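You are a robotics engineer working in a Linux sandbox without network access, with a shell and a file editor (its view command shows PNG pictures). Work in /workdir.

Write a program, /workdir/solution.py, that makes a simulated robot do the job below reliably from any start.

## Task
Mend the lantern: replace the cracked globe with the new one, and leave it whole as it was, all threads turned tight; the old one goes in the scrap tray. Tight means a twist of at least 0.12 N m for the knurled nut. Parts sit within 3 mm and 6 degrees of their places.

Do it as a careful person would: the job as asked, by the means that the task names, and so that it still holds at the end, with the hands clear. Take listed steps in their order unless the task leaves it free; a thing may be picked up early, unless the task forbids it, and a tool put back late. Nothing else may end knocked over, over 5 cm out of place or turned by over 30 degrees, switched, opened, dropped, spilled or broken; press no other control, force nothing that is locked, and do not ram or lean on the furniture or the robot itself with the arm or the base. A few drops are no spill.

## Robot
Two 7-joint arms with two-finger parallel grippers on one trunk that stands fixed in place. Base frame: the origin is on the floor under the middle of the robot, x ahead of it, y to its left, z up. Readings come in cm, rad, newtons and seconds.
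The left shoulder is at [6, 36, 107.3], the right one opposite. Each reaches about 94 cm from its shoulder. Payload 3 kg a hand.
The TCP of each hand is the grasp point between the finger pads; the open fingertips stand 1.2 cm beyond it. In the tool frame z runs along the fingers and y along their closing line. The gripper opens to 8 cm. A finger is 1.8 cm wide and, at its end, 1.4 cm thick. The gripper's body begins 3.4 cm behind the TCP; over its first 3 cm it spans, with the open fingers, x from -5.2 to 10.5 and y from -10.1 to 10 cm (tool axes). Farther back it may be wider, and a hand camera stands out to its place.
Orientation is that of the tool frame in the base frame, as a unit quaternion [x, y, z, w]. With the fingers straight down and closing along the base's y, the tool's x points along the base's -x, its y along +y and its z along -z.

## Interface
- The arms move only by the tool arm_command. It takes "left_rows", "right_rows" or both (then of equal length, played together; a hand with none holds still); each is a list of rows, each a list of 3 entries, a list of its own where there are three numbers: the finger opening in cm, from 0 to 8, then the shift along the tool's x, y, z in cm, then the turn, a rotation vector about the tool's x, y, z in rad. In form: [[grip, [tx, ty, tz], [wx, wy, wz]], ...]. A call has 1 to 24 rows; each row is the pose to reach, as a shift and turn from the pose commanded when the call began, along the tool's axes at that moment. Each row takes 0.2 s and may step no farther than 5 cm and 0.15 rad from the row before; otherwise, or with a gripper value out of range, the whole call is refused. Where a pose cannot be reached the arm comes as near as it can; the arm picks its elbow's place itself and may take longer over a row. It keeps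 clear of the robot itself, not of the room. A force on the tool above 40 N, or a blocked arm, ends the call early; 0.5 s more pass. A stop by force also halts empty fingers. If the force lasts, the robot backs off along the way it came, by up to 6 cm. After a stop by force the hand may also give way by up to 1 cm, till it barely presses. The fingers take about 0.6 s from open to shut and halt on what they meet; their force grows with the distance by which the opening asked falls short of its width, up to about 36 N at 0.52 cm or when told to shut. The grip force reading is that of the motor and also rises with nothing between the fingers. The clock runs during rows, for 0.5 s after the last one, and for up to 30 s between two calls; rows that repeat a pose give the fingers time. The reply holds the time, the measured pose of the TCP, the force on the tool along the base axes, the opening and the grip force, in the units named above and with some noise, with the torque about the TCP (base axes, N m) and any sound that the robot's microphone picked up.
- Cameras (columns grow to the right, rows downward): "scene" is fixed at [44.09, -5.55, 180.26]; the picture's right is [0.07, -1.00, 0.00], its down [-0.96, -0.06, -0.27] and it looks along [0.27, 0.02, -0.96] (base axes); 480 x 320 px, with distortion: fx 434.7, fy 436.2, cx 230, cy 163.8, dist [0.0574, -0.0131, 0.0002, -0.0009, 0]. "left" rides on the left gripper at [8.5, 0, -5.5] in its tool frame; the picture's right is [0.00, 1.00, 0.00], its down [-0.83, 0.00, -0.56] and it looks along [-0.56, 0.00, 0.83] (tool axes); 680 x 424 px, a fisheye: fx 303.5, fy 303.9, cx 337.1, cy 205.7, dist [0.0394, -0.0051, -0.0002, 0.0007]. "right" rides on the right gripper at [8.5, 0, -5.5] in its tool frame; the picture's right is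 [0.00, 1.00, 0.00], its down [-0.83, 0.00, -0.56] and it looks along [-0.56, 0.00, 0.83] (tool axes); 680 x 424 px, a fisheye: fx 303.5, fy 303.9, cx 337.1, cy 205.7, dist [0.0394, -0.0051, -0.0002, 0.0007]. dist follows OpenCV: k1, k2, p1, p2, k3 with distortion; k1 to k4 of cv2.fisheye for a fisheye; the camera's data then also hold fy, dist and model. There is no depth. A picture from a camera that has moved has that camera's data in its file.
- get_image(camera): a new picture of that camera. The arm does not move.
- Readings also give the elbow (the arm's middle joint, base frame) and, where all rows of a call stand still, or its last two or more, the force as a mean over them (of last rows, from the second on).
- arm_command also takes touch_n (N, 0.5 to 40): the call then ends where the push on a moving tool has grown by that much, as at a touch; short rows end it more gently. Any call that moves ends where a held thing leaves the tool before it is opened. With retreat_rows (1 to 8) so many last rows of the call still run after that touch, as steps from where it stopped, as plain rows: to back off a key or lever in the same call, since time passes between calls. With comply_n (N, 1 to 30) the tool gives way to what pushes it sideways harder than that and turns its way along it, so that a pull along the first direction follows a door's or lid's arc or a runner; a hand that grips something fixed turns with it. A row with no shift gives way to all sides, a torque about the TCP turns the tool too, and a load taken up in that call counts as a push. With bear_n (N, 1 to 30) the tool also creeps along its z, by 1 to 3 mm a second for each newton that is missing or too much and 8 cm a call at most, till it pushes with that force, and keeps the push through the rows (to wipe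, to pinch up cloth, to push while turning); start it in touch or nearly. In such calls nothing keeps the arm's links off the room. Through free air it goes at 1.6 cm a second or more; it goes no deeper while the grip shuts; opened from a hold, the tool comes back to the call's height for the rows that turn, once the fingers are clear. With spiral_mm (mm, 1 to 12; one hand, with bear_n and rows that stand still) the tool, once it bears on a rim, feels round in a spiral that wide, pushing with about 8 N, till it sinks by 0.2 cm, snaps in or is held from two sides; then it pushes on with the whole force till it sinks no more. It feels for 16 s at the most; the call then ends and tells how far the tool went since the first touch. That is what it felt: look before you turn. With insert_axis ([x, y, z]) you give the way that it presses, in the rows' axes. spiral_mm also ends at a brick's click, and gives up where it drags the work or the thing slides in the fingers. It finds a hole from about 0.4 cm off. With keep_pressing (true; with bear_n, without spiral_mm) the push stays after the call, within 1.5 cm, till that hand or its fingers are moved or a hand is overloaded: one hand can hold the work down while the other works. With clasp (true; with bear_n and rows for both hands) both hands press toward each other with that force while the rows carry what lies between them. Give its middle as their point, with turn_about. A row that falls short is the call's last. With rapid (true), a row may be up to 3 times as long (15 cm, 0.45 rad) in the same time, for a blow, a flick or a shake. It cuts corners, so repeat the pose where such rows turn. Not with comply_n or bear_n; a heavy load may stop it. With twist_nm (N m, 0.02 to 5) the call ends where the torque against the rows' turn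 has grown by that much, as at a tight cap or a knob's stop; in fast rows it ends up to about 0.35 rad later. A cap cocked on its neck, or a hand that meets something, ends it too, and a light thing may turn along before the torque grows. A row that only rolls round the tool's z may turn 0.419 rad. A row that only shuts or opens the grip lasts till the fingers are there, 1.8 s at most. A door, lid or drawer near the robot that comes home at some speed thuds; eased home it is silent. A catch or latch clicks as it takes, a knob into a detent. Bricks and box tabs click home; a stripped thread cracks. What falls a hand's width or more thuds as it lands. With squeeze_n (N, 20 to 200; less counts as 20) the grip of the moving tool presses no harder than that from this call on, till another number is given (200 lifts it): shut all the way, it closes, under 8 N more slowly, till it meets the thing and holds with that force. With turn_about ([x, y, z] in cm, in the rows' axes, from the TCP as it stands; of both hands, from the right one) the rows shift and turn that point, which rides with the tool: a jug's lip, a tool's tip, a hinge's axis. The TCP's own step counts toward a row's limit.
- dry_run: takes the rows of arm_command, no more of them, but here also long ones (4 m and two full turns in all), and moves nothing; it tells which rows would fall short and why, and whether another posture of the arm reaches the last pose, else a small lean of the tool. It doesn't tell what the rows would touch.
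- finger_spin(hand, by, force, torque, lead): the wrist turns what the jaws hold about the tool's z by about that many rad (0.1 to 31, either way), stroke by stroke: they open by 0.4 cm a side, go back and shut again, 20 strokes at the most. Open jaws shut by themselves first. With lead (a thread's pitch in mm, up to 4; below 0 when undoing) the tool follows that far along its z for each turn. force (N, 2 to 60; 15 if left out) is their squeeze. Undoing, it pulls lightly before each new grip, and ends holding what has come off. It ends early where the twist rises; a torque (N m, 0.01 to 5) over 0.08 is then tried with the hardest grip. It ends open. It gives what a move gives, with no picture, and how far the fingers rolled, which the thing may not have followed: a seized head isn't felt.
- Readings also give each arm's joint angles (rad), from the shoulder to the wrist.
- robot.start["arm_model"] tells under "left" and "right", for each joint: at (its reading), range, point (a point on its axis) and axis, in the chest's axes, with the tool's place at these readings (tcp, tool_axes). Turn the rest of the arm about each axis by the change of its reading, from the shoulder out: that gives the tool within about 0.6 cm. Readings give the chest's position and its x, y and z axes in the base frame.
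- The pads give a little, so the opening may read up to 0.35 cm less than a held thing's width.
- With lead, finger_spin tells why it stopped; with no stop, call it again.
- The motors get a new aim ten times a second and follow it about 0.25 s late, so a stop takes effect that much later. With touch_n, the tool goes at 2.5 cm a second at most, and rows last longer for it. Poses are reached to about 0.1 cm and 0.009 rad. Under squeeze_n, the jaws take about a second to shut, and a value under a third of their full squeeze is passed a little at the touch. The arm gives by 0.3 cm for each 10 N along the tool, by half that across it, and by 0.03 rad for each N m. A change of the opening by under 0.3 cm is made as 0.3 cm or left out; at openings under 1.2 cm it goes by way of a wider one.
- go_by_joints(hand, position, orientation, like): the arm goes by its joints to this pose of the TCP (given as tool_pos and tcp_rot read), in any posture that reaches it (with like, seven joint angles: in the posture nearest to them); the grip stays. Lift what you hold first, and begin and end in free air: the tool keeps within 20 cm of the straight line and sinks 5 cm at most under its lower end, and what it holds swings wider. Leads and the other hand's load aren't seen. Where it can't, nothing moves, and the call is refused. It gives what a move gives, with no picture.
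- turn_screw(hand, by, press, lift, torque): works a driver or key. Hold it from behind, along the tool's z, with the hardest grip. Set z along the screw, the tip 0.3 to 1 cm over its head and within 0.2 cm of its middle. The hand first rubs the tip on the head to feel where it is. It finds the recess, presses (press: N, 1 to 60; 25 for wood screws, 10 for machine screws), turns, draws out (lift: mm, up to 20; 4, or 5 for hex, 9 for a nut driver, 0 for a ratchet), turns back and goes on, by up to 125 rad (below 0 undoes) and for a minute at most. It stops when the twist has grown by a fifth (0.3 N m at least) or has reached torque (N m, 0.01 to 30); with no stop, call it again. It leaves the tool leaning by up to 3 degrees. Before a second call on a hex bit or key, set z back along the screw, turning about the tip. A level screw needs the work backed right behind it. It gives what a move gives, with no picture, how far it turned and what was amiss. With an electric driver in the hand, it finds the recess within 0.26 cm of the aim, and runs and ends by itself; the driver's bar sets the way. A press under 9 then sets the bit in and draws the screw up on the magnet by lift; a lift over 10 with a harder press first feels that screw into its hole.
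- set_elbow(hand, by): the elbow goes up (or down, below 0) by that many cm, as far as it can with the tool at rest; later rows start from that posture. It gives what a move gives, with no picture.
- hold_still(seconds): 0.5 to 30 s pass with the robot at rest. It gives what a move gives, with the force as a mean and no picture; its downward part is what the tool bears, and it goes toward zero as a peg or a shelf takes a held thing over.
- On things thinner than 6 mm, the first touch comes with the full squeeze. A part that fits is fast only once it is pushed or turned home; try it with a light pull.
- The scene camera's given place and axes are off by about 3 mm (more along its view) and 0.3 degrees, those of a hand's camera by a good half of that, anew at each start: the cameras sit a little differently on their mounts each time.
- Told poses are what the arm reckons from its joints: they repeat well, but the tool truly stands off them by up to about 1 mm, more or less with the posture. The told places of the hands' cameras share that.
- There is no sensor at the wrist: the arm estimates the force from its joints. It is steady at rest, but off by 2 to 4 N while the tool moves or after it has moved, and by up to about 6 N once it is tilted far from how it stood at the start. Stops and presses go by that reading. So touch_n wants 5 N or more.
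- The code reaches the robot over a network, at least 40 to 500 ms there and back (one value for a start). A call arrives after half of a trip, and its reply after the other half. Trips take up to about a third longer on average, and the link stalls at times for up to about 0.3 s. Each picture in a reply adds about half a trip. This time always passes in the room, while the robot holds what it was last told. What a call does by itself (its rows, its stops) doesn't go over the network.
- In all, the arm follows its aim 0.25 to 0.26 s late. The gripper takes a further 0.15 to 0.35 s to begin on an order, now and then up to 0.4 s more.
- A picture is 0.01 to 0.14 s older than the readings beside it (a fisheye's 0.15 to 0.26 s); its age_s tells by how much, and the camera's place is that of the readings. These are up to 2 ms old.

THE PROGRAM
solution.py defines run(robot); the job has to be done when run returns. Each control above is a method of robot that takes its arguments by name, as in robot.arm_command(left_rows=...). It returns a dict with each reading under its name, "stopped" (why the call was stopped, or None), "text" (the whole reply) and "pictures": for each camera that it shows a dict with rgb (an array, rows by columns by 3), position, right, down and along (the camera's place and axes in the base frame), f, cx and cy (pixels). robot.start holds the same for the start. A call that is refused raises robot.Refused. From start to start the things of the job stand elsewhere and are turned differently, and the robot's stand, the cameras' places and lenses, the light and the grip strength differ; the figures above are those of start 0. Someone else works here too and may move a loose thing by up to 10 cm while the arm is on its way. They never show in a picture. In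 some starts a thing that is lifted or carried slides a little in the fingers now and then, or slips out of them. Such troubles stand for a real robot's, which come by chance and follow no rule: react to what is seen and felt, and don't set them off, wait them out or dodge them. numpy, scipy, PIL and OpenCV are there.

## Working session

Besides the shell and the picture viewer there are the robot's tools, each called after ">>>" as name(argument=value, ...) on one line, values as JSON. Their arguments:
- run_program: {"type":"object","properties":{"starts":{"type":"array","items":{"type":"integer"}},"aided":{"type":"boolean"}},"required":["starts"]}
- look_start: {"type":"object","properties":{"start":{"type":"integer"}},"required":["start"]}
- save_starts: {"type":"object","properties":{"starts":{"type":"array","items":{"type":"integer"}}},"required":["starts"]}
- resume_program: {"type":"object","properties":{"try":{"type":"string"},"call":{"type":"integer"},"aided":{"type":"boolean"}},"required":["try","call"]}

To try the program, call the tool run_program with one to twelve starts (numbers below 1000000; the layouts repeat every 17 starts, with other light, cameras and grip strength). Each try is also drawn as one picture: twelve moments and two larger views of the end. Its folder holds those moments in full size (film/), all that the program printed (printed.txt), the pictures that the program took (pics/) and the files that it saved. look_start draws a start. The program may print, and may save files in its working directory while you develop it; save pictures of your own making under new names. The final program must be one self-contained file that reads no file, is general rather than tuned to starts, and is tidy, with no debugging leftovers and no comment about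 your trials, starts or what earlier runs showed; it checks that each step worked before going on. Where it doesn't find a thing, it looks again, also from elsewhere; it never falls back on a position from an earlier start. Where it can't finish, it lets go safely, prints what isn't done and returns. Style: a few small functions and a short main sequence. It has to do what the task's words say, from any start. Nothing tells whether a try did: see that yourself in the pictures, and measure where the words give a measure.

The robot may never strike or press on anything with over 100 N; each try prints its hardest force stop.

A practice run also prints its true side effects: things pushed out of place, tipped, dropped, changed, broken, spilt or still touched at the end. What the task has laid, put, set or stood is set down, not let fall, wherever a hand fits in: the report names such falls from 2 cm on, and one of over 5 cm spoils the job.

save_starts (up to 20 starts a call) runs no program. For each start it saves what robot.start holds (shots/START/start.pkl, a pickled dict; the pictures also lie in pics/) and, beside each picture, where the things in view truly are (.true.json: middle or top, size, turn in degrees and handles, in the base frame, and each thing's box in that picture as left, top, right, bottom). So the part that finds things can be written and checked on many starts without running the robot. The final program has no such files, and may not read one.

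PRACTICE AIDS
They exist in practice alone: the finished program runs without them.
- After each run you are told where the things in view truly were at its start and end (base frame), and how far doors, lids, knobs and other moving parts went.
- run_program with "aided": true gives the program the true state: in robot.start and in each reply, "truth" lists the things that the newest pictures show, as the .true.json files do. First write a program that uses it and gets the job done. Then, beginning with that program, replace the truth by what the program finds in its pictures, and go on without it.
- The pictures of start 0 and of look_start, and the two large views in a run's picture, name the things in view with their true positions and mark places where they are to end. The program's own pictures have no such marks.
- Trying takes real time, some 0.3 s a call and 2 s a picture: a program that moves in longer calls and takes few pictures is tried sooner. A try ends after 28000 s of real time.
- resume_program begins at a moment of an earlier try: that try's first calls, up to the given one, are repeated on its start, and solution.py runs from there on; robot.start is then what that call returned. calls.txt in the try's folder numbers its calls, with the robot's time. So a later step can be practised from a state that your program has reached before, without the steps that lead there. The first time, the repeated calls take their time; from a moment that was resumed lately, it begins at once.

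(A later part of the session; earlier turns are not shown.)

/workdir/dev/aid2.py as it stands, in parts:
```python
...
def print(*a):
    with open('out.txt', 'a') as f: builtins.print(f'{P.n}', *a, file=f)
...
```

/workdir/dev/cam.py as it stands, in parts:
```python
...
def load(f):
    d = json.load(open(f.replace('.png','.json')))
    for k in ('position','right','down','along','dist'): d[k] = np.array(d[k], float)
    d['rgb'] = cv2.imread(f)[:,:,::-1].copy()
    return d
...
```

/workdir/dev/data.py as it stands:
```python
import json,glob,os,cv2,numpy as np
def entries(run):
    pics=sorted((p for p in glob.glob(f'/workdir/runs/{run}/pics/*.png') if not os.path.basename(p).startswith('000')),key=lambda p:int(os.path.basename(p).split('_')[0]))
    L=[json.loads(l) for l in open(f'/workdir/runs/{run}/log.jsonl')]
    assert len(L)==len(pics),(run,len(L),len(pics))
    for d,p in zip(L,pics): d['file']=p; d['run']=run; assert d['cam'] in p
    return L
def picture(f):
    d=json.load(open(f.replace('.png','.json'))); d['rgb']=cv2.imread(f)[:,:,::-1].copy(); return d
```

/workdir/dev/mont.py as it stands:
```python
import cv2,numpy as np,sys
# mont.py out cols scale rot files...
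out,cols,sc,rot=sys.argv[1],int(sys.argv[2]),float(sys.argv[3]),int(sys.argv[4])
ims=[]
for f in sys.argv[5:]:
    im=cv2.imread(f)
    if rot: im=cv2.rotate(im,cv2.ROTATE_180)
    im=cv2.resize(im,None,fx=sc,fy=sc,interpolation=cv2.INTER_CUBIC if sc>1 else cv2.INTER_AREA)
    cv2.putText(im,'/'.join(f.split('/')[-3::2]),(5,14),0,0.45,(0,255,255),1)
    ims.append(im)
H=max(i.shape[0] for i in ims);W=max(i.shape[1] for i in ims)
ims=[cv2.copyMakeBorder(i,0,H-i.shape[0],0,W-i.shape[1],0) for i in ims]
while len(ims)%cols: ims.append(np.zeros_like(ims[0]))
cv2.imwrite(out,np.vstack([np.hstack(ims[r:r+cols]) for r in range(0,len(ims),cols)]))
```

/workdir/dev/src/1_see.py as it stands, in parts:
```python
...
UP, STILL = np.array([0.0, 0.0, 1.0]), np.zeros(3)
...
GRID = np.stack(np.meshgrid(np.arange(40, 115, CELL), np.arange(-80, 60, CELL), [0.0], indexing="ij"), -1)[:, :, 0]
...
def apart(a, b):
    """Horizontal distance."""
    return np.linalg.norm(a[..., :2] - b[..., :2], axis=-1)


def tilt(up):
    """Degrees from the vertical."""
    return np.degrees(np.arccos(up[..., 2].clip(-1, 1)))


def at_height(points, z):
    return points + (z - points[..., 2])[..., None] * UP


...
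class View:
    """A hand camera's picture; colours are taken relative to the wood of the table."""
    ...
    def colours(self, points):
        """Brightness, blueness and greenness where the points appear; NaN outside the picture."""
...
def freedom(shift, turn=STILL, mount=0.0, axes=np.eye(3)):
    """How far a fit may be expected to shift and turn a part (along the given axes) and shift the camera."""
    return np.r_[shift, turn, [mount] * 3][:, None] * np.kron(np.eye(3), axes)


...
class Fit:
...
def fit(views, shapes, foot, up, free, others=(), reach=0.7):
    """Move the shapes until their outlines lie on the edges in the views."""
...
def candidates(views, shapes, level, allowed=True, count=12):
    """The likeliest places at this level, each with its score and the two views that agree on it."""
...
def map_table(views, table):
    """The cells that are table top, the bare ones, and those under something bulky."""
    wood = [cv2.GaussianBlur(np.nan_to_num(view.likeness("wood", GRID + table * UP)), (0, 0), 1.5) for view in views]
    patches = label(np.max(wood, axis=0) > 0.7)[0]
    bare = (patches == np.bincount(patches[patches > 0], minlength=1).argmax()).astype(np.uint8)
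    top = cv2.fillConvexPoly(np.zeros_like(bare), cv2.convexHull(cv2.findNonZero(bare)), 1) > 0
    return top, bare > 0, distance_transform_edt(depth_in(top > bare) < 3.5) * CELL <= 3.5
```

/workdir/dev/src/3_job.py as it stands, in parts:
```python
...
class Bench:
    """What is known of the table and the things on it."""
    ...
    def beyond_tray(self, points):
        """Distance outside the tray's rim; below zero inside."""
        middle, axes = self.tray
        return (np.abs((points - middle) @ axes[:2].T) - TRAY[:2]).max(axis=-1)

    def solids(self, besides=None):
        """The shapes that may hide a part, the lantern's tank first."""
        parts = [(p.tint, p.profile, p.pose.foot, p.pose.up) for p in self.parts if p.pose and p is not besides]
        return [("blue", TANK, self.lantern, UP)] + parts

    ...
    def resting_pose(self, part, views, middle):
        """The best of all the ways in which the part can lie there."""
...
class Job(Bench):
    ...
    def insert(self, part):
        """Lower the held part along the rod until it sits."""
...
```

View /workdir/runs/020_start7/film.png

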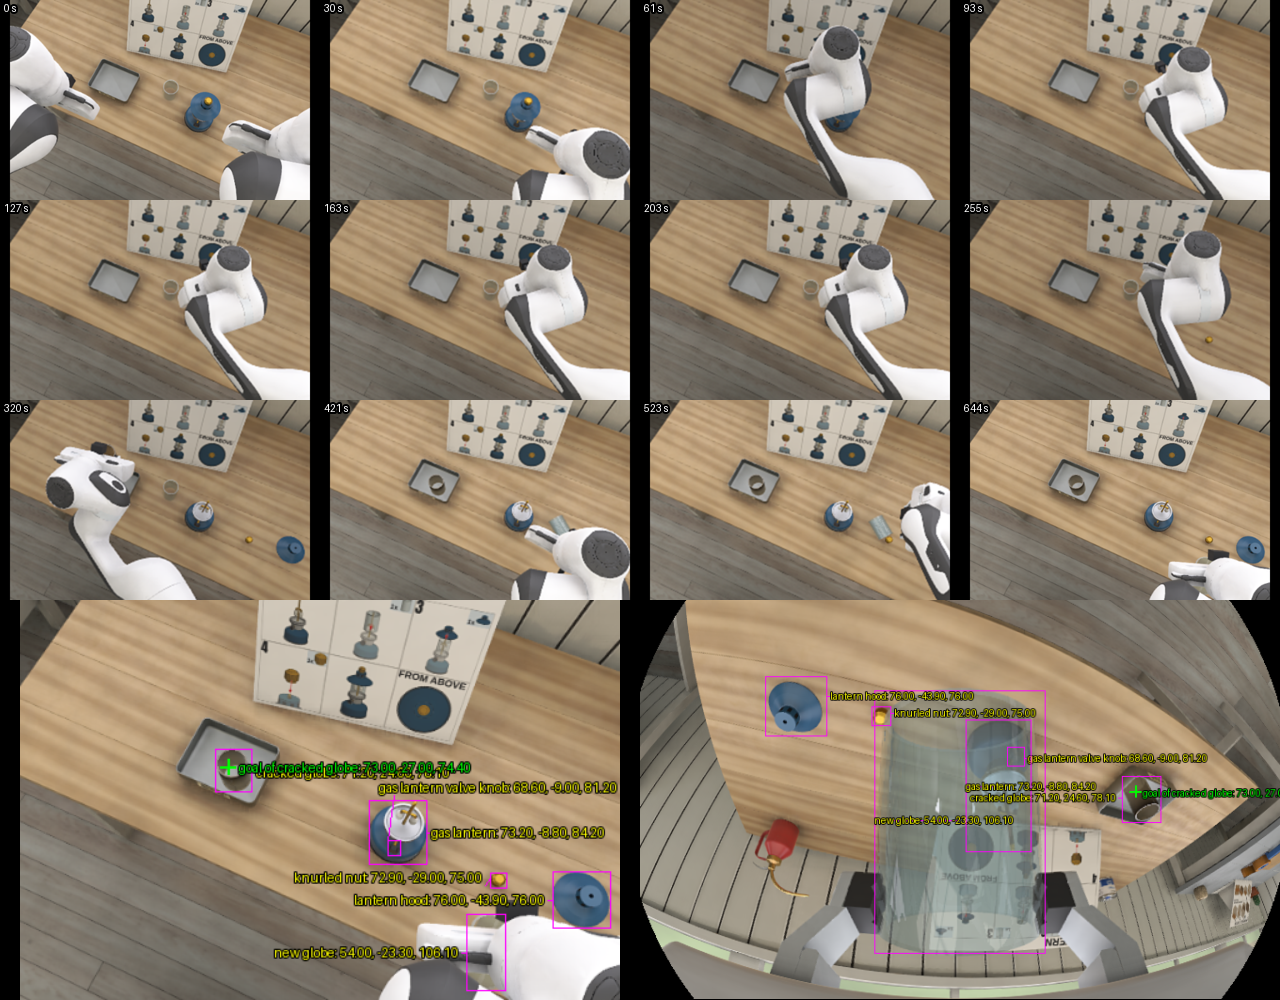

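```bash
cd /workdir/runs; grep in_hand 020_start7/out.txt | head -6| cut -c1-200; python3 - <<'E'
import sys; sys.path.insert(0,'/workdir/dev')
from data import *
E=entries('020_start7')
for e in E:
    if e['held']: print(e['n'],e['held'],e['file'][-14:],e['width'],end=' | ')
E
python3 ../dev/mont.py /tmp/v/m.png 2 1 0 $(python3 - <<'E'
import sys; sys.path.insert(0,'/workdir/dev')
from data import *
E=[e for e in entries('020_start7') if e['held']=='new globe']
F=[e for e in entries('020_start3') if e['held']=='new globe']
print(F[0]['file'],E[0]['file'],F[-1]['file'],E[6]['file'])
E
)
```

```text
119 in_hand take nut [ 73.09  -9.05 102.29] tilt 0.5 sup 0.91 err [-0.01 -0.05 -0.01] true tilt 0 [-0.17 -0.02  1.65]
123 in_hand put nut [ 73.11 -28.99  79.51] tilt 0.7 sup 0.88 err [ 0.11 -0.09 -0.09] true tilt 0 [-0.22 -0.05  1.67]
141 in_hand take hood [ 73.15  -9.2  101.31] tilt 0.3 sup 0.63 err [-0.05 -0.1   0.01] true tilt 0 [-0.01 -0.01  3.68]
144 in_hand put hood [ 75.93 -43.99  80.27] tilt 0.4 sup 0.74 err [-0.07 -0.09  0.07] true tilt 0 [ 0.02 -0.02  3.71]
162 in_hand take cracked globe [ 73.06  -9.08 100.42] tilt 0.8 sup 0.66 err [-0.14  0.02  0.02] true tilt 0 [ 4.19 -0.08  4.88]
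166 in_hand put cracked globe [70.97 24.46 82.68] tilt 0.3 sup 0.69 err [-0.13 -0.04  0.08] true tilt 1 [ 4.19 -0.05  4.81]
119 nut /145_right.png 2.44 | 123 nut /150_right.png 2.44 | 141 hood /170_right.png 3.72 | 144 hood /174_right.png 3.72 | 162 cracked globe /194_right.png 5.76 | 164 cracked globe s/197_left.png 5.76 | 166 cracked globe /199_right.png 5.76 | 184 new globe /219_right.png 5.68 | 186 new globe /221_right.png 5.68 | 188 new globe /223_right.png 5.68 | 190 new globe /225_right.png 5.68 | 192 new globe /227_right.png 5.68 | 194 new globe /230_right.png 5.68 | 196 new globe /232_right.png 5.68 | 199 new globe /235_right.png 5.68 | 201 new globe /237_right.png 5.64 | 203 new globe /239_right.png 5.64 | 206 new globe /242_right.png 5.64 | 208 new globe /244_right.png 5.64 | 210 new globe /247_right.png 5.64 | 212 new globe /249_right.png 5.64 | 214 new globe /251_right.png 5.64 | 217 new globe /254_right.png 5.64 | 280 new globe /323_right.png 5.88 | bash: warning: here-document at line 104 delimited by end-of-file (wanted `E')
bash: syntax error near unexpected token `(' while looking for matching `)'
bash: `=[e for e in entries('020_start7') if e['held']=='new globe']'
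```

View /tmp/v/m.png

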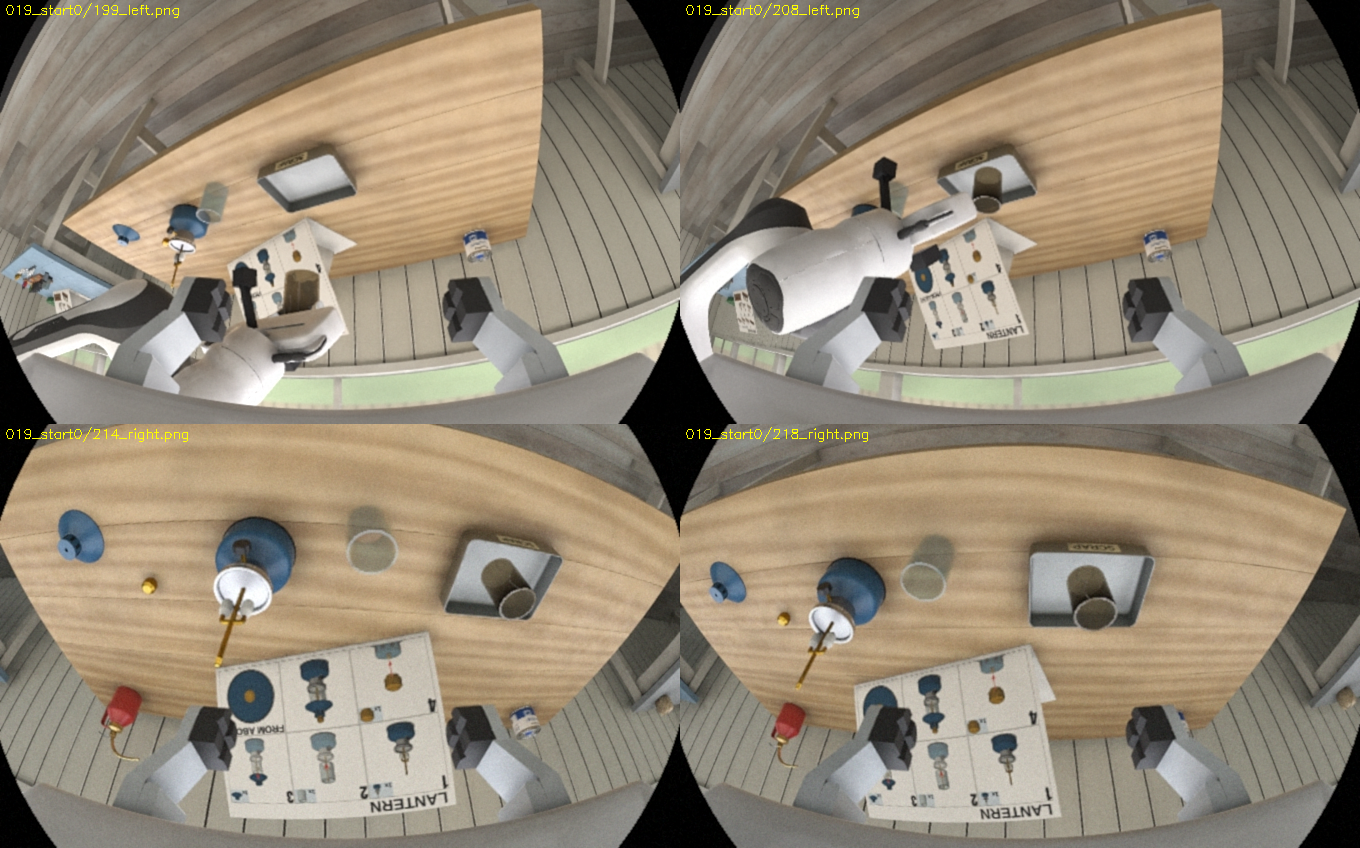

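```bash
cd /workdir/runs; python3 ../dev/mont.py /tmp/v/m.png 2 0.8 0 020_start7/pics/199_right.png 020_start7/pics/219_right.png 020_start7/pics/232_right.png 020_start7/pics/239_right.png; python3 - <<'E'
import sys; sys.path.insert(0,'/workdir/dev')
from data import *
from scipy.spatial.transform import Rotation as R
H={'nut':('knurled nut',2.1),'hood':('lantern hood',4),'cracked globe':('cracked globe',7.5),'new globe':('new globe',7.5)}
for run in sorted(glob.glob('/workdir/runs/0[12]*')):
    run=os.path.basename(run)
    if run<'018': continue
    try: E=entries(run)
    except Exception as x: print(run,x); continue
    o={}
    for e in E:
        if e['held'] and e['cam']=='right':
            n,h=H[e['held']]; o.setdefault(e['held'],[]).append(round(e['pos'][2]-e['T'][n]['centre'][2]+h/2,1))
    print(run,{k:(min(v),max(v)) for k,v in o.items()})
E
```

```text
018_start1 {'nut': (1.4, 1.6), 'hood': (3.5, 3.7), 'cracked globe': (6.3, 6.4), 'new globe': (6.4, 6.5)}
019_start0 {'nut': (1.4, 1.4), 'hood': (3.6, 3.7), 'cracked globe': (6.4, 6.4)}
019_start12 {'nut': (1.2, 1.2), 'hood': (3.5, 3.6), 'cracked globe': (6.2, 6.3), 'new globe': (6.2, 6.4)}
019_start2 {'nut': (1.5, 1.7), 'hood': (3.5, 3.7), 'cracked globe': (6.4, 6.4), 'new globe': (6.4, 6.5)}
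019_start3 {'nut': (1.4, 1.5), 'hood': (3.5, 3.5), 'cracked globe': (6.3, 6.4)}
019_start6 {'nut': (1.6, 1.9), 'hood': (3.6, 5.0), 'cracked globe': (6.4, 6.4), 'new globe': (6.5, 6.6)}
019_start8 {'nut': (1.5, 1.6), 'hood': (3.6, 3.7), 'cracked globe': (6.4, 6.4), 'new globe': (6.4, 6.5)}
020_start0 {'nut': (1.5, 1.9), 'hood': (3.5, 3.7), 'cracked globe': (6.3, 6.3), 'new globe': (6.4, 6.6)}
020_start12 {'nut': (1.7, 1.9), 'hood': (3.5, 3.7), 'cracked globe': (6.5, 6.5), 'new globe': (6.4, 6.5)}
020_start3 {'nut': (1.5, 1.7), 'hood': (3.6, 4.3), 'cracked globe': (6.4, 6.4), 'new globe': (6.4, 6.6)}
020_start4 {'nut': (1.4, 1.8), 'hood': (3.6, 3.8), 'cracked globe': (6.4, 6.5), 'new globe': (6.5, 6.6)}
020_start5 {'nut': (1.2, 1.4), 'hood': (3.5, 3.5), 'cracked globe': (6.2, 6.3), 'new globe': (6.3, 6.4)}
020_start6 {'nut': (1.5, 1.8), 'hood': (3.6, 3.7), 'cracked globe': (6.5, 6.5), 'new globe': (6.4, 6.5)}
020_start7 {'nut': (1.6, 1.6), 'hood': (3.7, 3.8), 'cracked globe': (6.4, 6.4), 'new globe': (3.9, 8.6)}
020_start9 {'nut': (1.5, 1.7), 'hood': (3.7, 3.9), 'cracked globe': (6.4, 6.4), 'new globe': (6.3, 6.4)}
```

View /tmp/v/m.png

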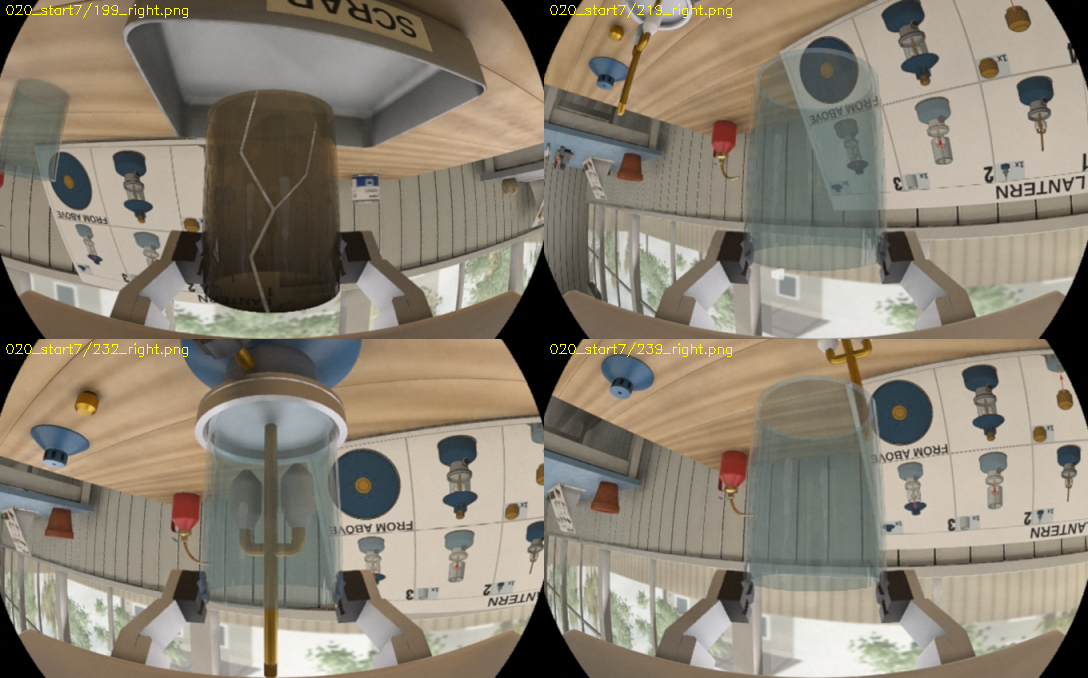

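```bash
cd /workdir/runs; for r in 019_start6 020_start3; do grep -E 'in_hand .* hood' $r/out.txt | cut -c1-200; done;  for r in 019_start6 020_start0 020_start4; do grep -E 'in_hand .* nut' $r/out.txt | cut -c1-200| head -8; done
```

```text
142 in_hand take hood [ 78.03 -13.97 101.18] tilt 0.5 sup 0.66 err [-0.07 -0.07 -0.02] true tilt 0 [-0.01  0.01  3.61]
145 in_hand put hood [ 75.93 -50.01  80.3 ] tilt 0.3 sup 0.74 err [-0.07 -0.01 -0.1 ] true tilt 1 [ 0.02 -0.01  3.67]
221 in_hand take hood [ 76.05 -50.09  99.94] tilt 1.4 sup 0.87 err [-0.05  0.01 -0.06] true tilt 1 [-0.    0.    4.97]
225 in_hand side_views hood [ 78.15 -22.82  99.94] tilt 0.9 sup 0.80 err [-0.05 -0.02 -0.06] true tilt 1 [-0.04 -0.06  5.04]
227 in_hand insert hood [ 78.14 -13.95  99.82] tilt 0.1 sup 0.77 err [-0.06 -0.05 -0.08] true tilt 1 [-0.1   0.03  4.97]
229 in_hand insert hood [ 78.1  -13.95  97.3 ] tilt 0.6 sup 0.76 err [-0.1  -0.05 -0.1 ] true tilt 1 [-0.02  0.04  5.03]
232 in_hand insert hood [ 78.18 -13.94  91.57] tilt 0.7 sup 0.76 err [-0.02 -0.04 -0.03] true tilt 0 [-0.07  0.02  5.05]
141 in_hand take hood [ 73.13 -19.   101.22] tilt 0.4 sup 0.68 err [-0.07  0.1  -0.08] true tilt 0 [-0.05  0.04  3.72]
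144 in_hand put hood [ 69.91 -50.02  79.75] tilt 0.9 sup 0.79 err [-0.09  0.08 -0.05] true tilt 0 [0.02 0.02 4.34]
217 in_hand take hood [ 70.08 -50.09 101.2 ] tilt 0.4 sup 0.70 err [-0.02  0.01  0.  ] true tilt 0 [0.03 0.01 3.75]
221 in_hand side_views hood [ 73.06 -28.03 101.3 ] tilt 0.5 sup 0.65 err [-0.04  0.07  0.  ] true tilt 0 [ 0.06 -0.03  3.78]
223 in_hand insert hood [ 73.15 -19.23 101.14] tilt 0.4 sup 0.66 err [-0.05  0.07 -0.06] true tilt 0 [0.02 0.04 3.72]
225 in_hand insert hood [ 73.11 -18.92  97.3 ] tilt 0.4 sup 0.64 err [ 0.01 -0.02 -0.1 ] true tilt 0 [ 0.03 -0.01  3.78]
120 in_hand take nut [ 78.12 -14.02 102.25] tilt 0.9 sup 0.92 err [ 0.02 -0.02 -0.05] true tilt 0 [0.04 0.01 1.66]
124 in_hand put nut [ 78.89 -35.03  79.28] tilt 1.4 sup 0.71 err [-0.11 -0.03 -0.02] true tilt 0 [ 0.1  -0.03  1.86]
250 in_hand take nut [ 79.07 -35.05 102.2 ] tilt 0.5 sup 0.74 err [ 0.07 -0.05 -0.2 ] true tilt 0 [-0.14 -0.03  1.76]
289 in_hand put nut [ 78.89 -34.98  79.28] tilt 0.3 sup 0.79 err [-0.01  0.02 -0.02] true tilt 0 [-0.11  0.04  1.89]
121 in_hand take nut [ 73.16 -19.03 102.33] tilt 1.0 sup 0.82 err [ 0.06 -0.03 -0.07] true tilt 0 [-0.01 -0.04  1.64]
125 in_hand put nut [ 78.87 -38.14  79.38] tilt 0.6 sup 0.83 err [-0.03 -0.04 -0.12] true tilt 0 [ 0.01 -0.05  1.57]
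249 in_hand take nut [ 78.89 -38.03 102.08] tilt 1.2 sup 0.74 err [-0.01 -0.03 -0.12] true tilt 2 [-0.04  0.01  1.77]
253 in_hand side_views nut [ 73.27 -28.12 101.85] tilt 1.5 sup 0.71 err [ 0.07 -0.02 -0.15] true tilt 1 [-0.1  -0.15  2.01]
255 in_hand insert nut [ 73.1  -19.16 101.98] tilt 0.7 sup 0.75 err [ 0.   -0.06 -0.02] true tilt 1 [-0.06 -0.03  1.86]
257 in_hand insert nut [ 73.21 -19.11  97.46] tilt 1.0 sup 0.75 err [ 0.11 -0.01 -0.04] true tilt 1 [-0.07 -0.03  1.87]
259 in_hand insert nut [ 73.21 -18.94  96.01] tilt 0.9 sup 0.74 err [ 0.01 -0.04 -0.09] true tilt 1 [-0.09 -0.    1.91]
121 in_hand take nut [ 73.07 -19.1  102.49] tilt 0.2 sup 0.89 err [-0.03  0.   -0.01] true tilt 0 [-0.03 -0.02  1.48]
125 in_hand put nut [ 78.97 -37.95  79.69] tilt 0.2 sup 0.90 err [-0.03 -0.05 -0.01] true tilt 0 [-0.   -0.02  1.43]
249 in_hand take nut [ 78.98 -38.11 102.15] tilt 0.4 sup 0.82 err [-0.02 -0.11 -0.05] true tilt 0 [-0.06 -0.03  1.74]
253 in_hand side_views nut [ 73.19 -28.15 102.29] tilt 0.8 sup 0.82 err [ 0.09 -0.05 -0.01] true tilt 0 [-0.15 -0.04  1.73]
255 in_hand insert nut [ 73.13 -19.28 102.25] tilt 0.6 sup 0.91 err [ 0.03 -0.18  0.05] true tilt 1 [-0.02  0.02  1.75]
257 in_hand insert nut [ 73.17 -19.17  97.61] tilt 0.5 sup 0.88 err [-0.03 -0.17  0.01] true tilt 0 [ 0.04 -0.02  1.66]
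259 in_hand insert nut [ 73.09 -19.1   96.13] tilt 0.1 sup 0.84 err [-0.01 -0.1   0.03] true tilt 0 [-0.01  0.01  1.68]
```

```bash
cd /workdir/runs; ls 020_start7; sed -n '279,290p' 020_start7/calls.txt | cut -c1-300; python3 - <<'E'
import sys; sys.path.insert(0,'/workdir/dev')
from data import *
import pickle
print(os.listdir('/workdir/shots')[:30])
s=pickle.load(open('/workdir/shots/0/start.pkl','rb'))
print(s['arm_model']['right']['range'])
E
```

```text
calls.txt
film
film.png
log.jsonl
out.txt
pics
printed.txt
solution.py
279 571.8 s arm_command
280 572.1 s get_image
281 575.9 s arm_command
282 579.4 s arm_command
283 583.2 s arm_command
284 587.8 s arm_command
285 590.9 s arm_command
286 595.6 s arm_command
287 598.7 s arm_command
288 603.4 s arm_command
289 606.4 s arm_command
290 611.1 s arm_command
['3', '8', '5', '9', '2', '11', '13', '6', '14', '7', '0', '10', '15', '12', '16', '4', '1']
[[-2.86234, 2.86234], [-1.72788, 1.72788], [-2.86234, 2.86234], [0.10472, 3.03687], [-2.86234, 2.86234], [-0.57596, 3.12414], [-3.64774, 2.07694]]
```

```bash
cd /workdir && cat > dev/h.py <<'E'
import sys,re,time; sys.path.insert(0,'/workdir/dev')
from data import *
exec(''.join(open(f'/workdir/dev/src/{f}.py').read() for f in ('1_see','2_move','3_job')))
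np.set_printoptions(precision=2,suppress=True,linewidth=200)
TN={'cracked globe':'cracked globe','new globe':'new globe','hood':'lantern hood','nut':'knurled nut'}
def bench(run):
    E=entries(run); p=picture(f'/workdir/runs/{run}/pics/000_right.png')
    wood=np.nanmedian(View(p).colours(at_height(GRID[40:90,70:200],74.3)),axis=(0,1))
    l=[x for x in open(f'/workdir/runs/{run}/out.txt') if ' survey [' in x][0]
    a=[np.array(x.split(),float) for x in re.findall(r'\[([-0-9. e]*)\]',l)[:3]]
    b=Bench(); b.lantern=a[0]; b.table=a[0][2]; b.tray=(a[2],np.eye(3))
    mk=lambda e:View(picture(e['file']),wood,a[1])
    S=[e for e in E if e['tag'].startswith('survey')]
    b.top,b.bare,b.bulky=map_table([mk(e) for e in S],b.table); b.bulky&=apart(GRID,b.lantern)>8
    return b,E,mk
E
cat > /tmp/v/u1.py <<'E'
exec(open('/workdir/dev/h.py').read())
for run in ('020_start7','020_start3','019_start6','020_start12','020_start9'):
    b,E,mk=bench(run); seen=set()
    for e in E:
        if e['held'] and e['cam']=='right' and e['n']<270 and (run=='020_start7' and e['held']=='new globe' or e['held'] not in seen or (run=='019_start6' and e['n']==221)):
            seen.add(e['held'])
            part=[p for p in b.parts if p.name==e['held']][0]; v=mk(e); c=np.array(e['T'][TN[part.name]]['centre'])
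            foot=np.r_[c[:2],e['pos'][2]-part.grip-0.2*(part.lean>0)]
            fs=[fit([v],part.shapes,foot-d*UP,UP,freedom([.3]*3,[.04]*3)) for d in (0,.7,1.4,2.1)]
            print(run[4:],e['n'],part.name[:5],' '.join('(%.2f %.2f)'%(f.foot[2]+part.height/2-c[2],f.support) for f in fs))
E
python3 /tmp/v/u1.py
```

```text
start7 119 nut (-0.03 0.91) (-0.07 0.90) (-0.11 0.88) (-2.07 0.02)
start7 141 hood (0.01 0.63) (-0.04 0.61) (-0.10 0.55) (-1.27 0.24)
start7 162 crack (0.03 0.66) (-0.00 0.64) (-1.39 0.28) (-2.16 0.25)
start7 184 new g (1.49 0.43) (0.07 0.66) (0.01 0.68) (-0.51 0.64)
start7 186 new g (1.63 0.45) (0.02 0.65) (-0.03 0.66) (-0.54 0.52)
start7 188 new g (1.59 0.40) (-0.02 0.64) (-0.05 0.66) (-0.47 0.51)
start7 190 new g (1.60 0.39) (0.00 0.64) (-0.04 0.65) (-0.47 0.55)
start7 192 new g (1.63 0.38) (0.04 0.63) (-0.01 0.64) (-0.45 0.53)
start7 194 new g (1.59 0.31) (0.11 0.58) (0.06 0.61) (0.00 0.60)
start7 196 new g (0.66 0.35) (0.18 0.57) (0.11 0.62) (0.05 0.59)
start7 199 new g (1.70 0.45) (0.04 0.66) (-0.00 0.67) (-0.52 0.54)
start7 201 new g (2.15 0.37) (1.41 0.34) (-0.01 0.65) (-0.06 0.67)
start7 203 new g (2.20 0.41) (1.39 0.35) (0.01 0.64) (-0.04 0.64)
start7 206 new g (2.25 0.44) (1.31 0.39) (0.07 0.69) (0.02 0.70)
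start7 208 new g (2.19 0.38) (1.43 0.33) (0.06 0.64) (0.02 0.67)
start7 210 new g (2.18 0.40) (1.40 0.35) (-0.02 0.65) (-0.06 0.65)
start7 212 new g (2.19 0.38) (1.37 0.34) (0.01 0.64) (-0.03 0.66)
start7 214 new g (1.97 0.28) (1.36 0.33) (-0.02 0.60) (-0.06 0.61)
start7 217 new g (2.30 0.45) (1.33 0.39) (0.09 0.69) (0.04 0.71)
start3 119 nut (-0.02 0.81) (-0.07 0.79) (-0.12 0.76) (-2.25 0.01)
start3 141 hood (-0.07 0.68) (-0.11 0.66) (-0.16 0.62) (-1.36 0.23)
start3 162 crack (0.08 0.68) (0.05 0.66) (-1.35 0.31) (-2.14 0.28)
start3 184 new g (-0.03 0.63) (-0.13 0.60) (-1.38 0.39) (-2.21 0.32)
start6 120 nut (-0.04 0.92) (-0.08 0.91) (-0.12 0.88) (-2.02 0.03)
start6 142 hood (-0.02 0.66) (-0.06 0.64) (-0.11 0.59) (-1.35 0.20)
start6 163 crack (-0.02 0.57) (-0.10 0.55) (-1.41 0.27) (-2.18 0.25)
start6 186 new g (-0.01 0.67) (-0.17 0.64) (-1.14 0.43) (-2.13 0.39)
start6 221 hood (-0.06 0.87) (-0.08 0.91) (-0.10 0.91) (-0.12 0.90)
start12 119 nut (-0.08 0.91) (-0.12 0.90) (-0.17 0.87) (-0.79 0.34)
start12 141 hood (0.02 0.67) (-0.02 0.65) (-0.05 0.61) (-1.46 0.21)
start12 162 crack (0.05 0.68) (0.02 0.65) (-1.35 0.37) (-1.99 0.39)
start12 184 new g (-0.03 0.65) (-0.11 0.61) (-1.49 0.45) (-2.19 0.39)
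start9 119 nut (-0.01 0.90) (-0.05 0.88) (-0.09 0.85) (-2.22 0.02)
start9 141 hood (0.06 0.69) (0.03 0.67) (-0.01 0.62) (-0.88 0.27)
start9 162 crack (0.06 0.62) (0.01 0.62) (-1.38 0.32) (-2.18 0.27)
start9 208 new g (-0.06 0.57) (-0.68 0.44) (-1.33 0.40) (-2.35 0.37)
```

```bash
cd /workdir && cat > /tmp/v/u2.py <<'E'
exec(open('/workdir/dev/h.py').read())
def test(run,name,ns):
    b,E,mk=bench(run); part=[p for p in b.parts if p.name==name][0]
    O=[e for e in E if e['n'] in ns]; V=[mk(e) for e in O]; T=O[-1]['T']; c=np.array(T[TN[name]]['centre'])
    for p in b.parts:
        if p is not part: p.pose=Fit(np.array(T[TN[p.name]]['centre'])-(p.height/2+74-b.table)*UP,UP)
    print(run,name,c,T[TN[name]]['tilt'])
    for k in range(2,len(V)+1):
        allowed = b.top & (~b.bulky | (b.beyond_tray(GRID) < 4)) & (apart(GRID, b.lantern) > 5)
        t=time.time(); out=[]
        for sc,foot,two in candidates(V[:k],part.shapes,b.table,allowed&(GRID[...,0]<105)):
            pose=fit(two,part.shapes,foot,UP,freedom([1,1,.1]),b.solids(part),reach=1.0)
            r=b.resting_pose(part,two,foot+part.height/2*UP)
            out.append('(d%.1f s%.2f f%.2f | d%.1f %.2f t%d)'%(apart(foot,c),sc,pose.support,apart(r.foot+part.height/2*r.up,c),r.support,tilt(r.up)))
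        print(k,'%.1fs'%(time.time()-t),*out[:6])
E=entries('020_start7'); print([(e['n'],e['tag'].split('/')[-1]) for e in E if e['n']>218])
test('020_start7','new globe',(222,224,239,254))
E=entries('019_start0'); print([(e['n'],e['tag'].split('/')[-1]) for e in E if 174<e['n']<192])
test('019_start0','cracked globe',(179,181,183,185))
E
python3 /tmp/v/u2.py
```

```text
[(222, 'overviews'), (224, 'overviews'), (227, 'close_views'), (231, 'close_views'), (236, 'close_views'), (239, 'overviews'), (242, 'close_views'), (246, 'close_views'), (250, 'close_views'), (254, 'overviews'), (257, 'close_views'), (261, 'close_views'), (266, 'close_views'), (271, 'track'), (273, 'track'), (275, 'track'), (280, 'in_hand')]
020_start7 new globe [ 75.5 -24.2  76.9] 90
2 2.6s (d55.6 s0.85 f0.14 | d54.7 0.31 t89) (d14.6 s0.68 f0.24 | d15.9 0.23 t89) (d36.2 s0.65 f0.09 | d37.5 0.25 t89) (d27.0 s0.64 f0.08 | d28.5 0.27 t89) (d46.2 s0.62 f0.12 | d46.8 0.48 t89) (d44.2 s0.56 f0.12 | d44.6 0.28 t89)
3 2.7s (d55.6 s0.85 f0.14 | d54.7 0.31 t89) (d14.0 s0.85 f0.19 | d14.6 0.35 t89) (d2.7 s0.77 f0.21 | d0.1 0.66 t89) (d46.2 s0.69 f0.19 | d46.6 0.48 t89) (d36.2 s0.65 f0.09 | d37.5 0.25 t89) (d27.0 s0.64 f0.08 | d28.5 0.27 t89)
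4 2.7s (d55.6 s0.85 f0.14 | d54.7 0.31 t89) (d14.0 s0.85 f0.19 | d14.6 0.35 t89) (d2.7 s0.77 f0.21 | d0.1 0.66 t89) (d1.0 s0.75 f0.21 | d0.2 0.65 t89) (d3.5 s0.70 f0.13 | d2.0 0.31 t89) (d46.2 s0.69 f0.19 | d46.6 0.48 t89)
[(179, 'overviews'), (181, 'overviews'), (183, 'overviews'), (185, 'overviews'), (187, 'overviews'), (190, 'overviews')]
019_start0 cracked globe [73.1 17.  78.1] 0
2 2.5s (d1.1 s0.94 f0.63 | d0.2 0.65 t0) (d1.5 s0.92 f0.62 | d0.2 0.65 t0) (d33.9 s0.61 f0.15 | d34.7 0.22 t89) (d9.3 s0.60 f0.06 | d10.1 0.25 t89) (d8.6 s0.58 f0.06 | d9.4 0.20 t89) (d7.0 s0.50 f0.07 | d6.5 0.08 t89)
3 2.6s (d1.9 s0.95 f0.64 | d0.1 0.63 t0) (d33.9 s0.61 f0.15 | d34.7 0.22 t89) (d9.3 s0.60 f0.06 | d10.1 0.25 t89) (d8.6 s0.58 f0.06 | d9.4 0.20 t89) (d85.7 s0.51 f0.01 | d85.7 0.02 t89) (d7.0 s0.50 f0.07 | d6.5 0.08 t89)
4 2.6s (d1.9 s0.95 f0.64 | d0.1 0.63 t0) (d46.9 s0.66 f0.07 | d47.2 0.09 t89) (d33.9 s0.61 f0.15 | d34.7 0.22 t89) (d9.3 s0.60 f0.06 | d10.1 0.25 t89) (d8.6 s0.58 f0.06 | d9.4 0.20 t89) (d8.0 s0.55 f0.11 | d7.0 0.31 t89)
```

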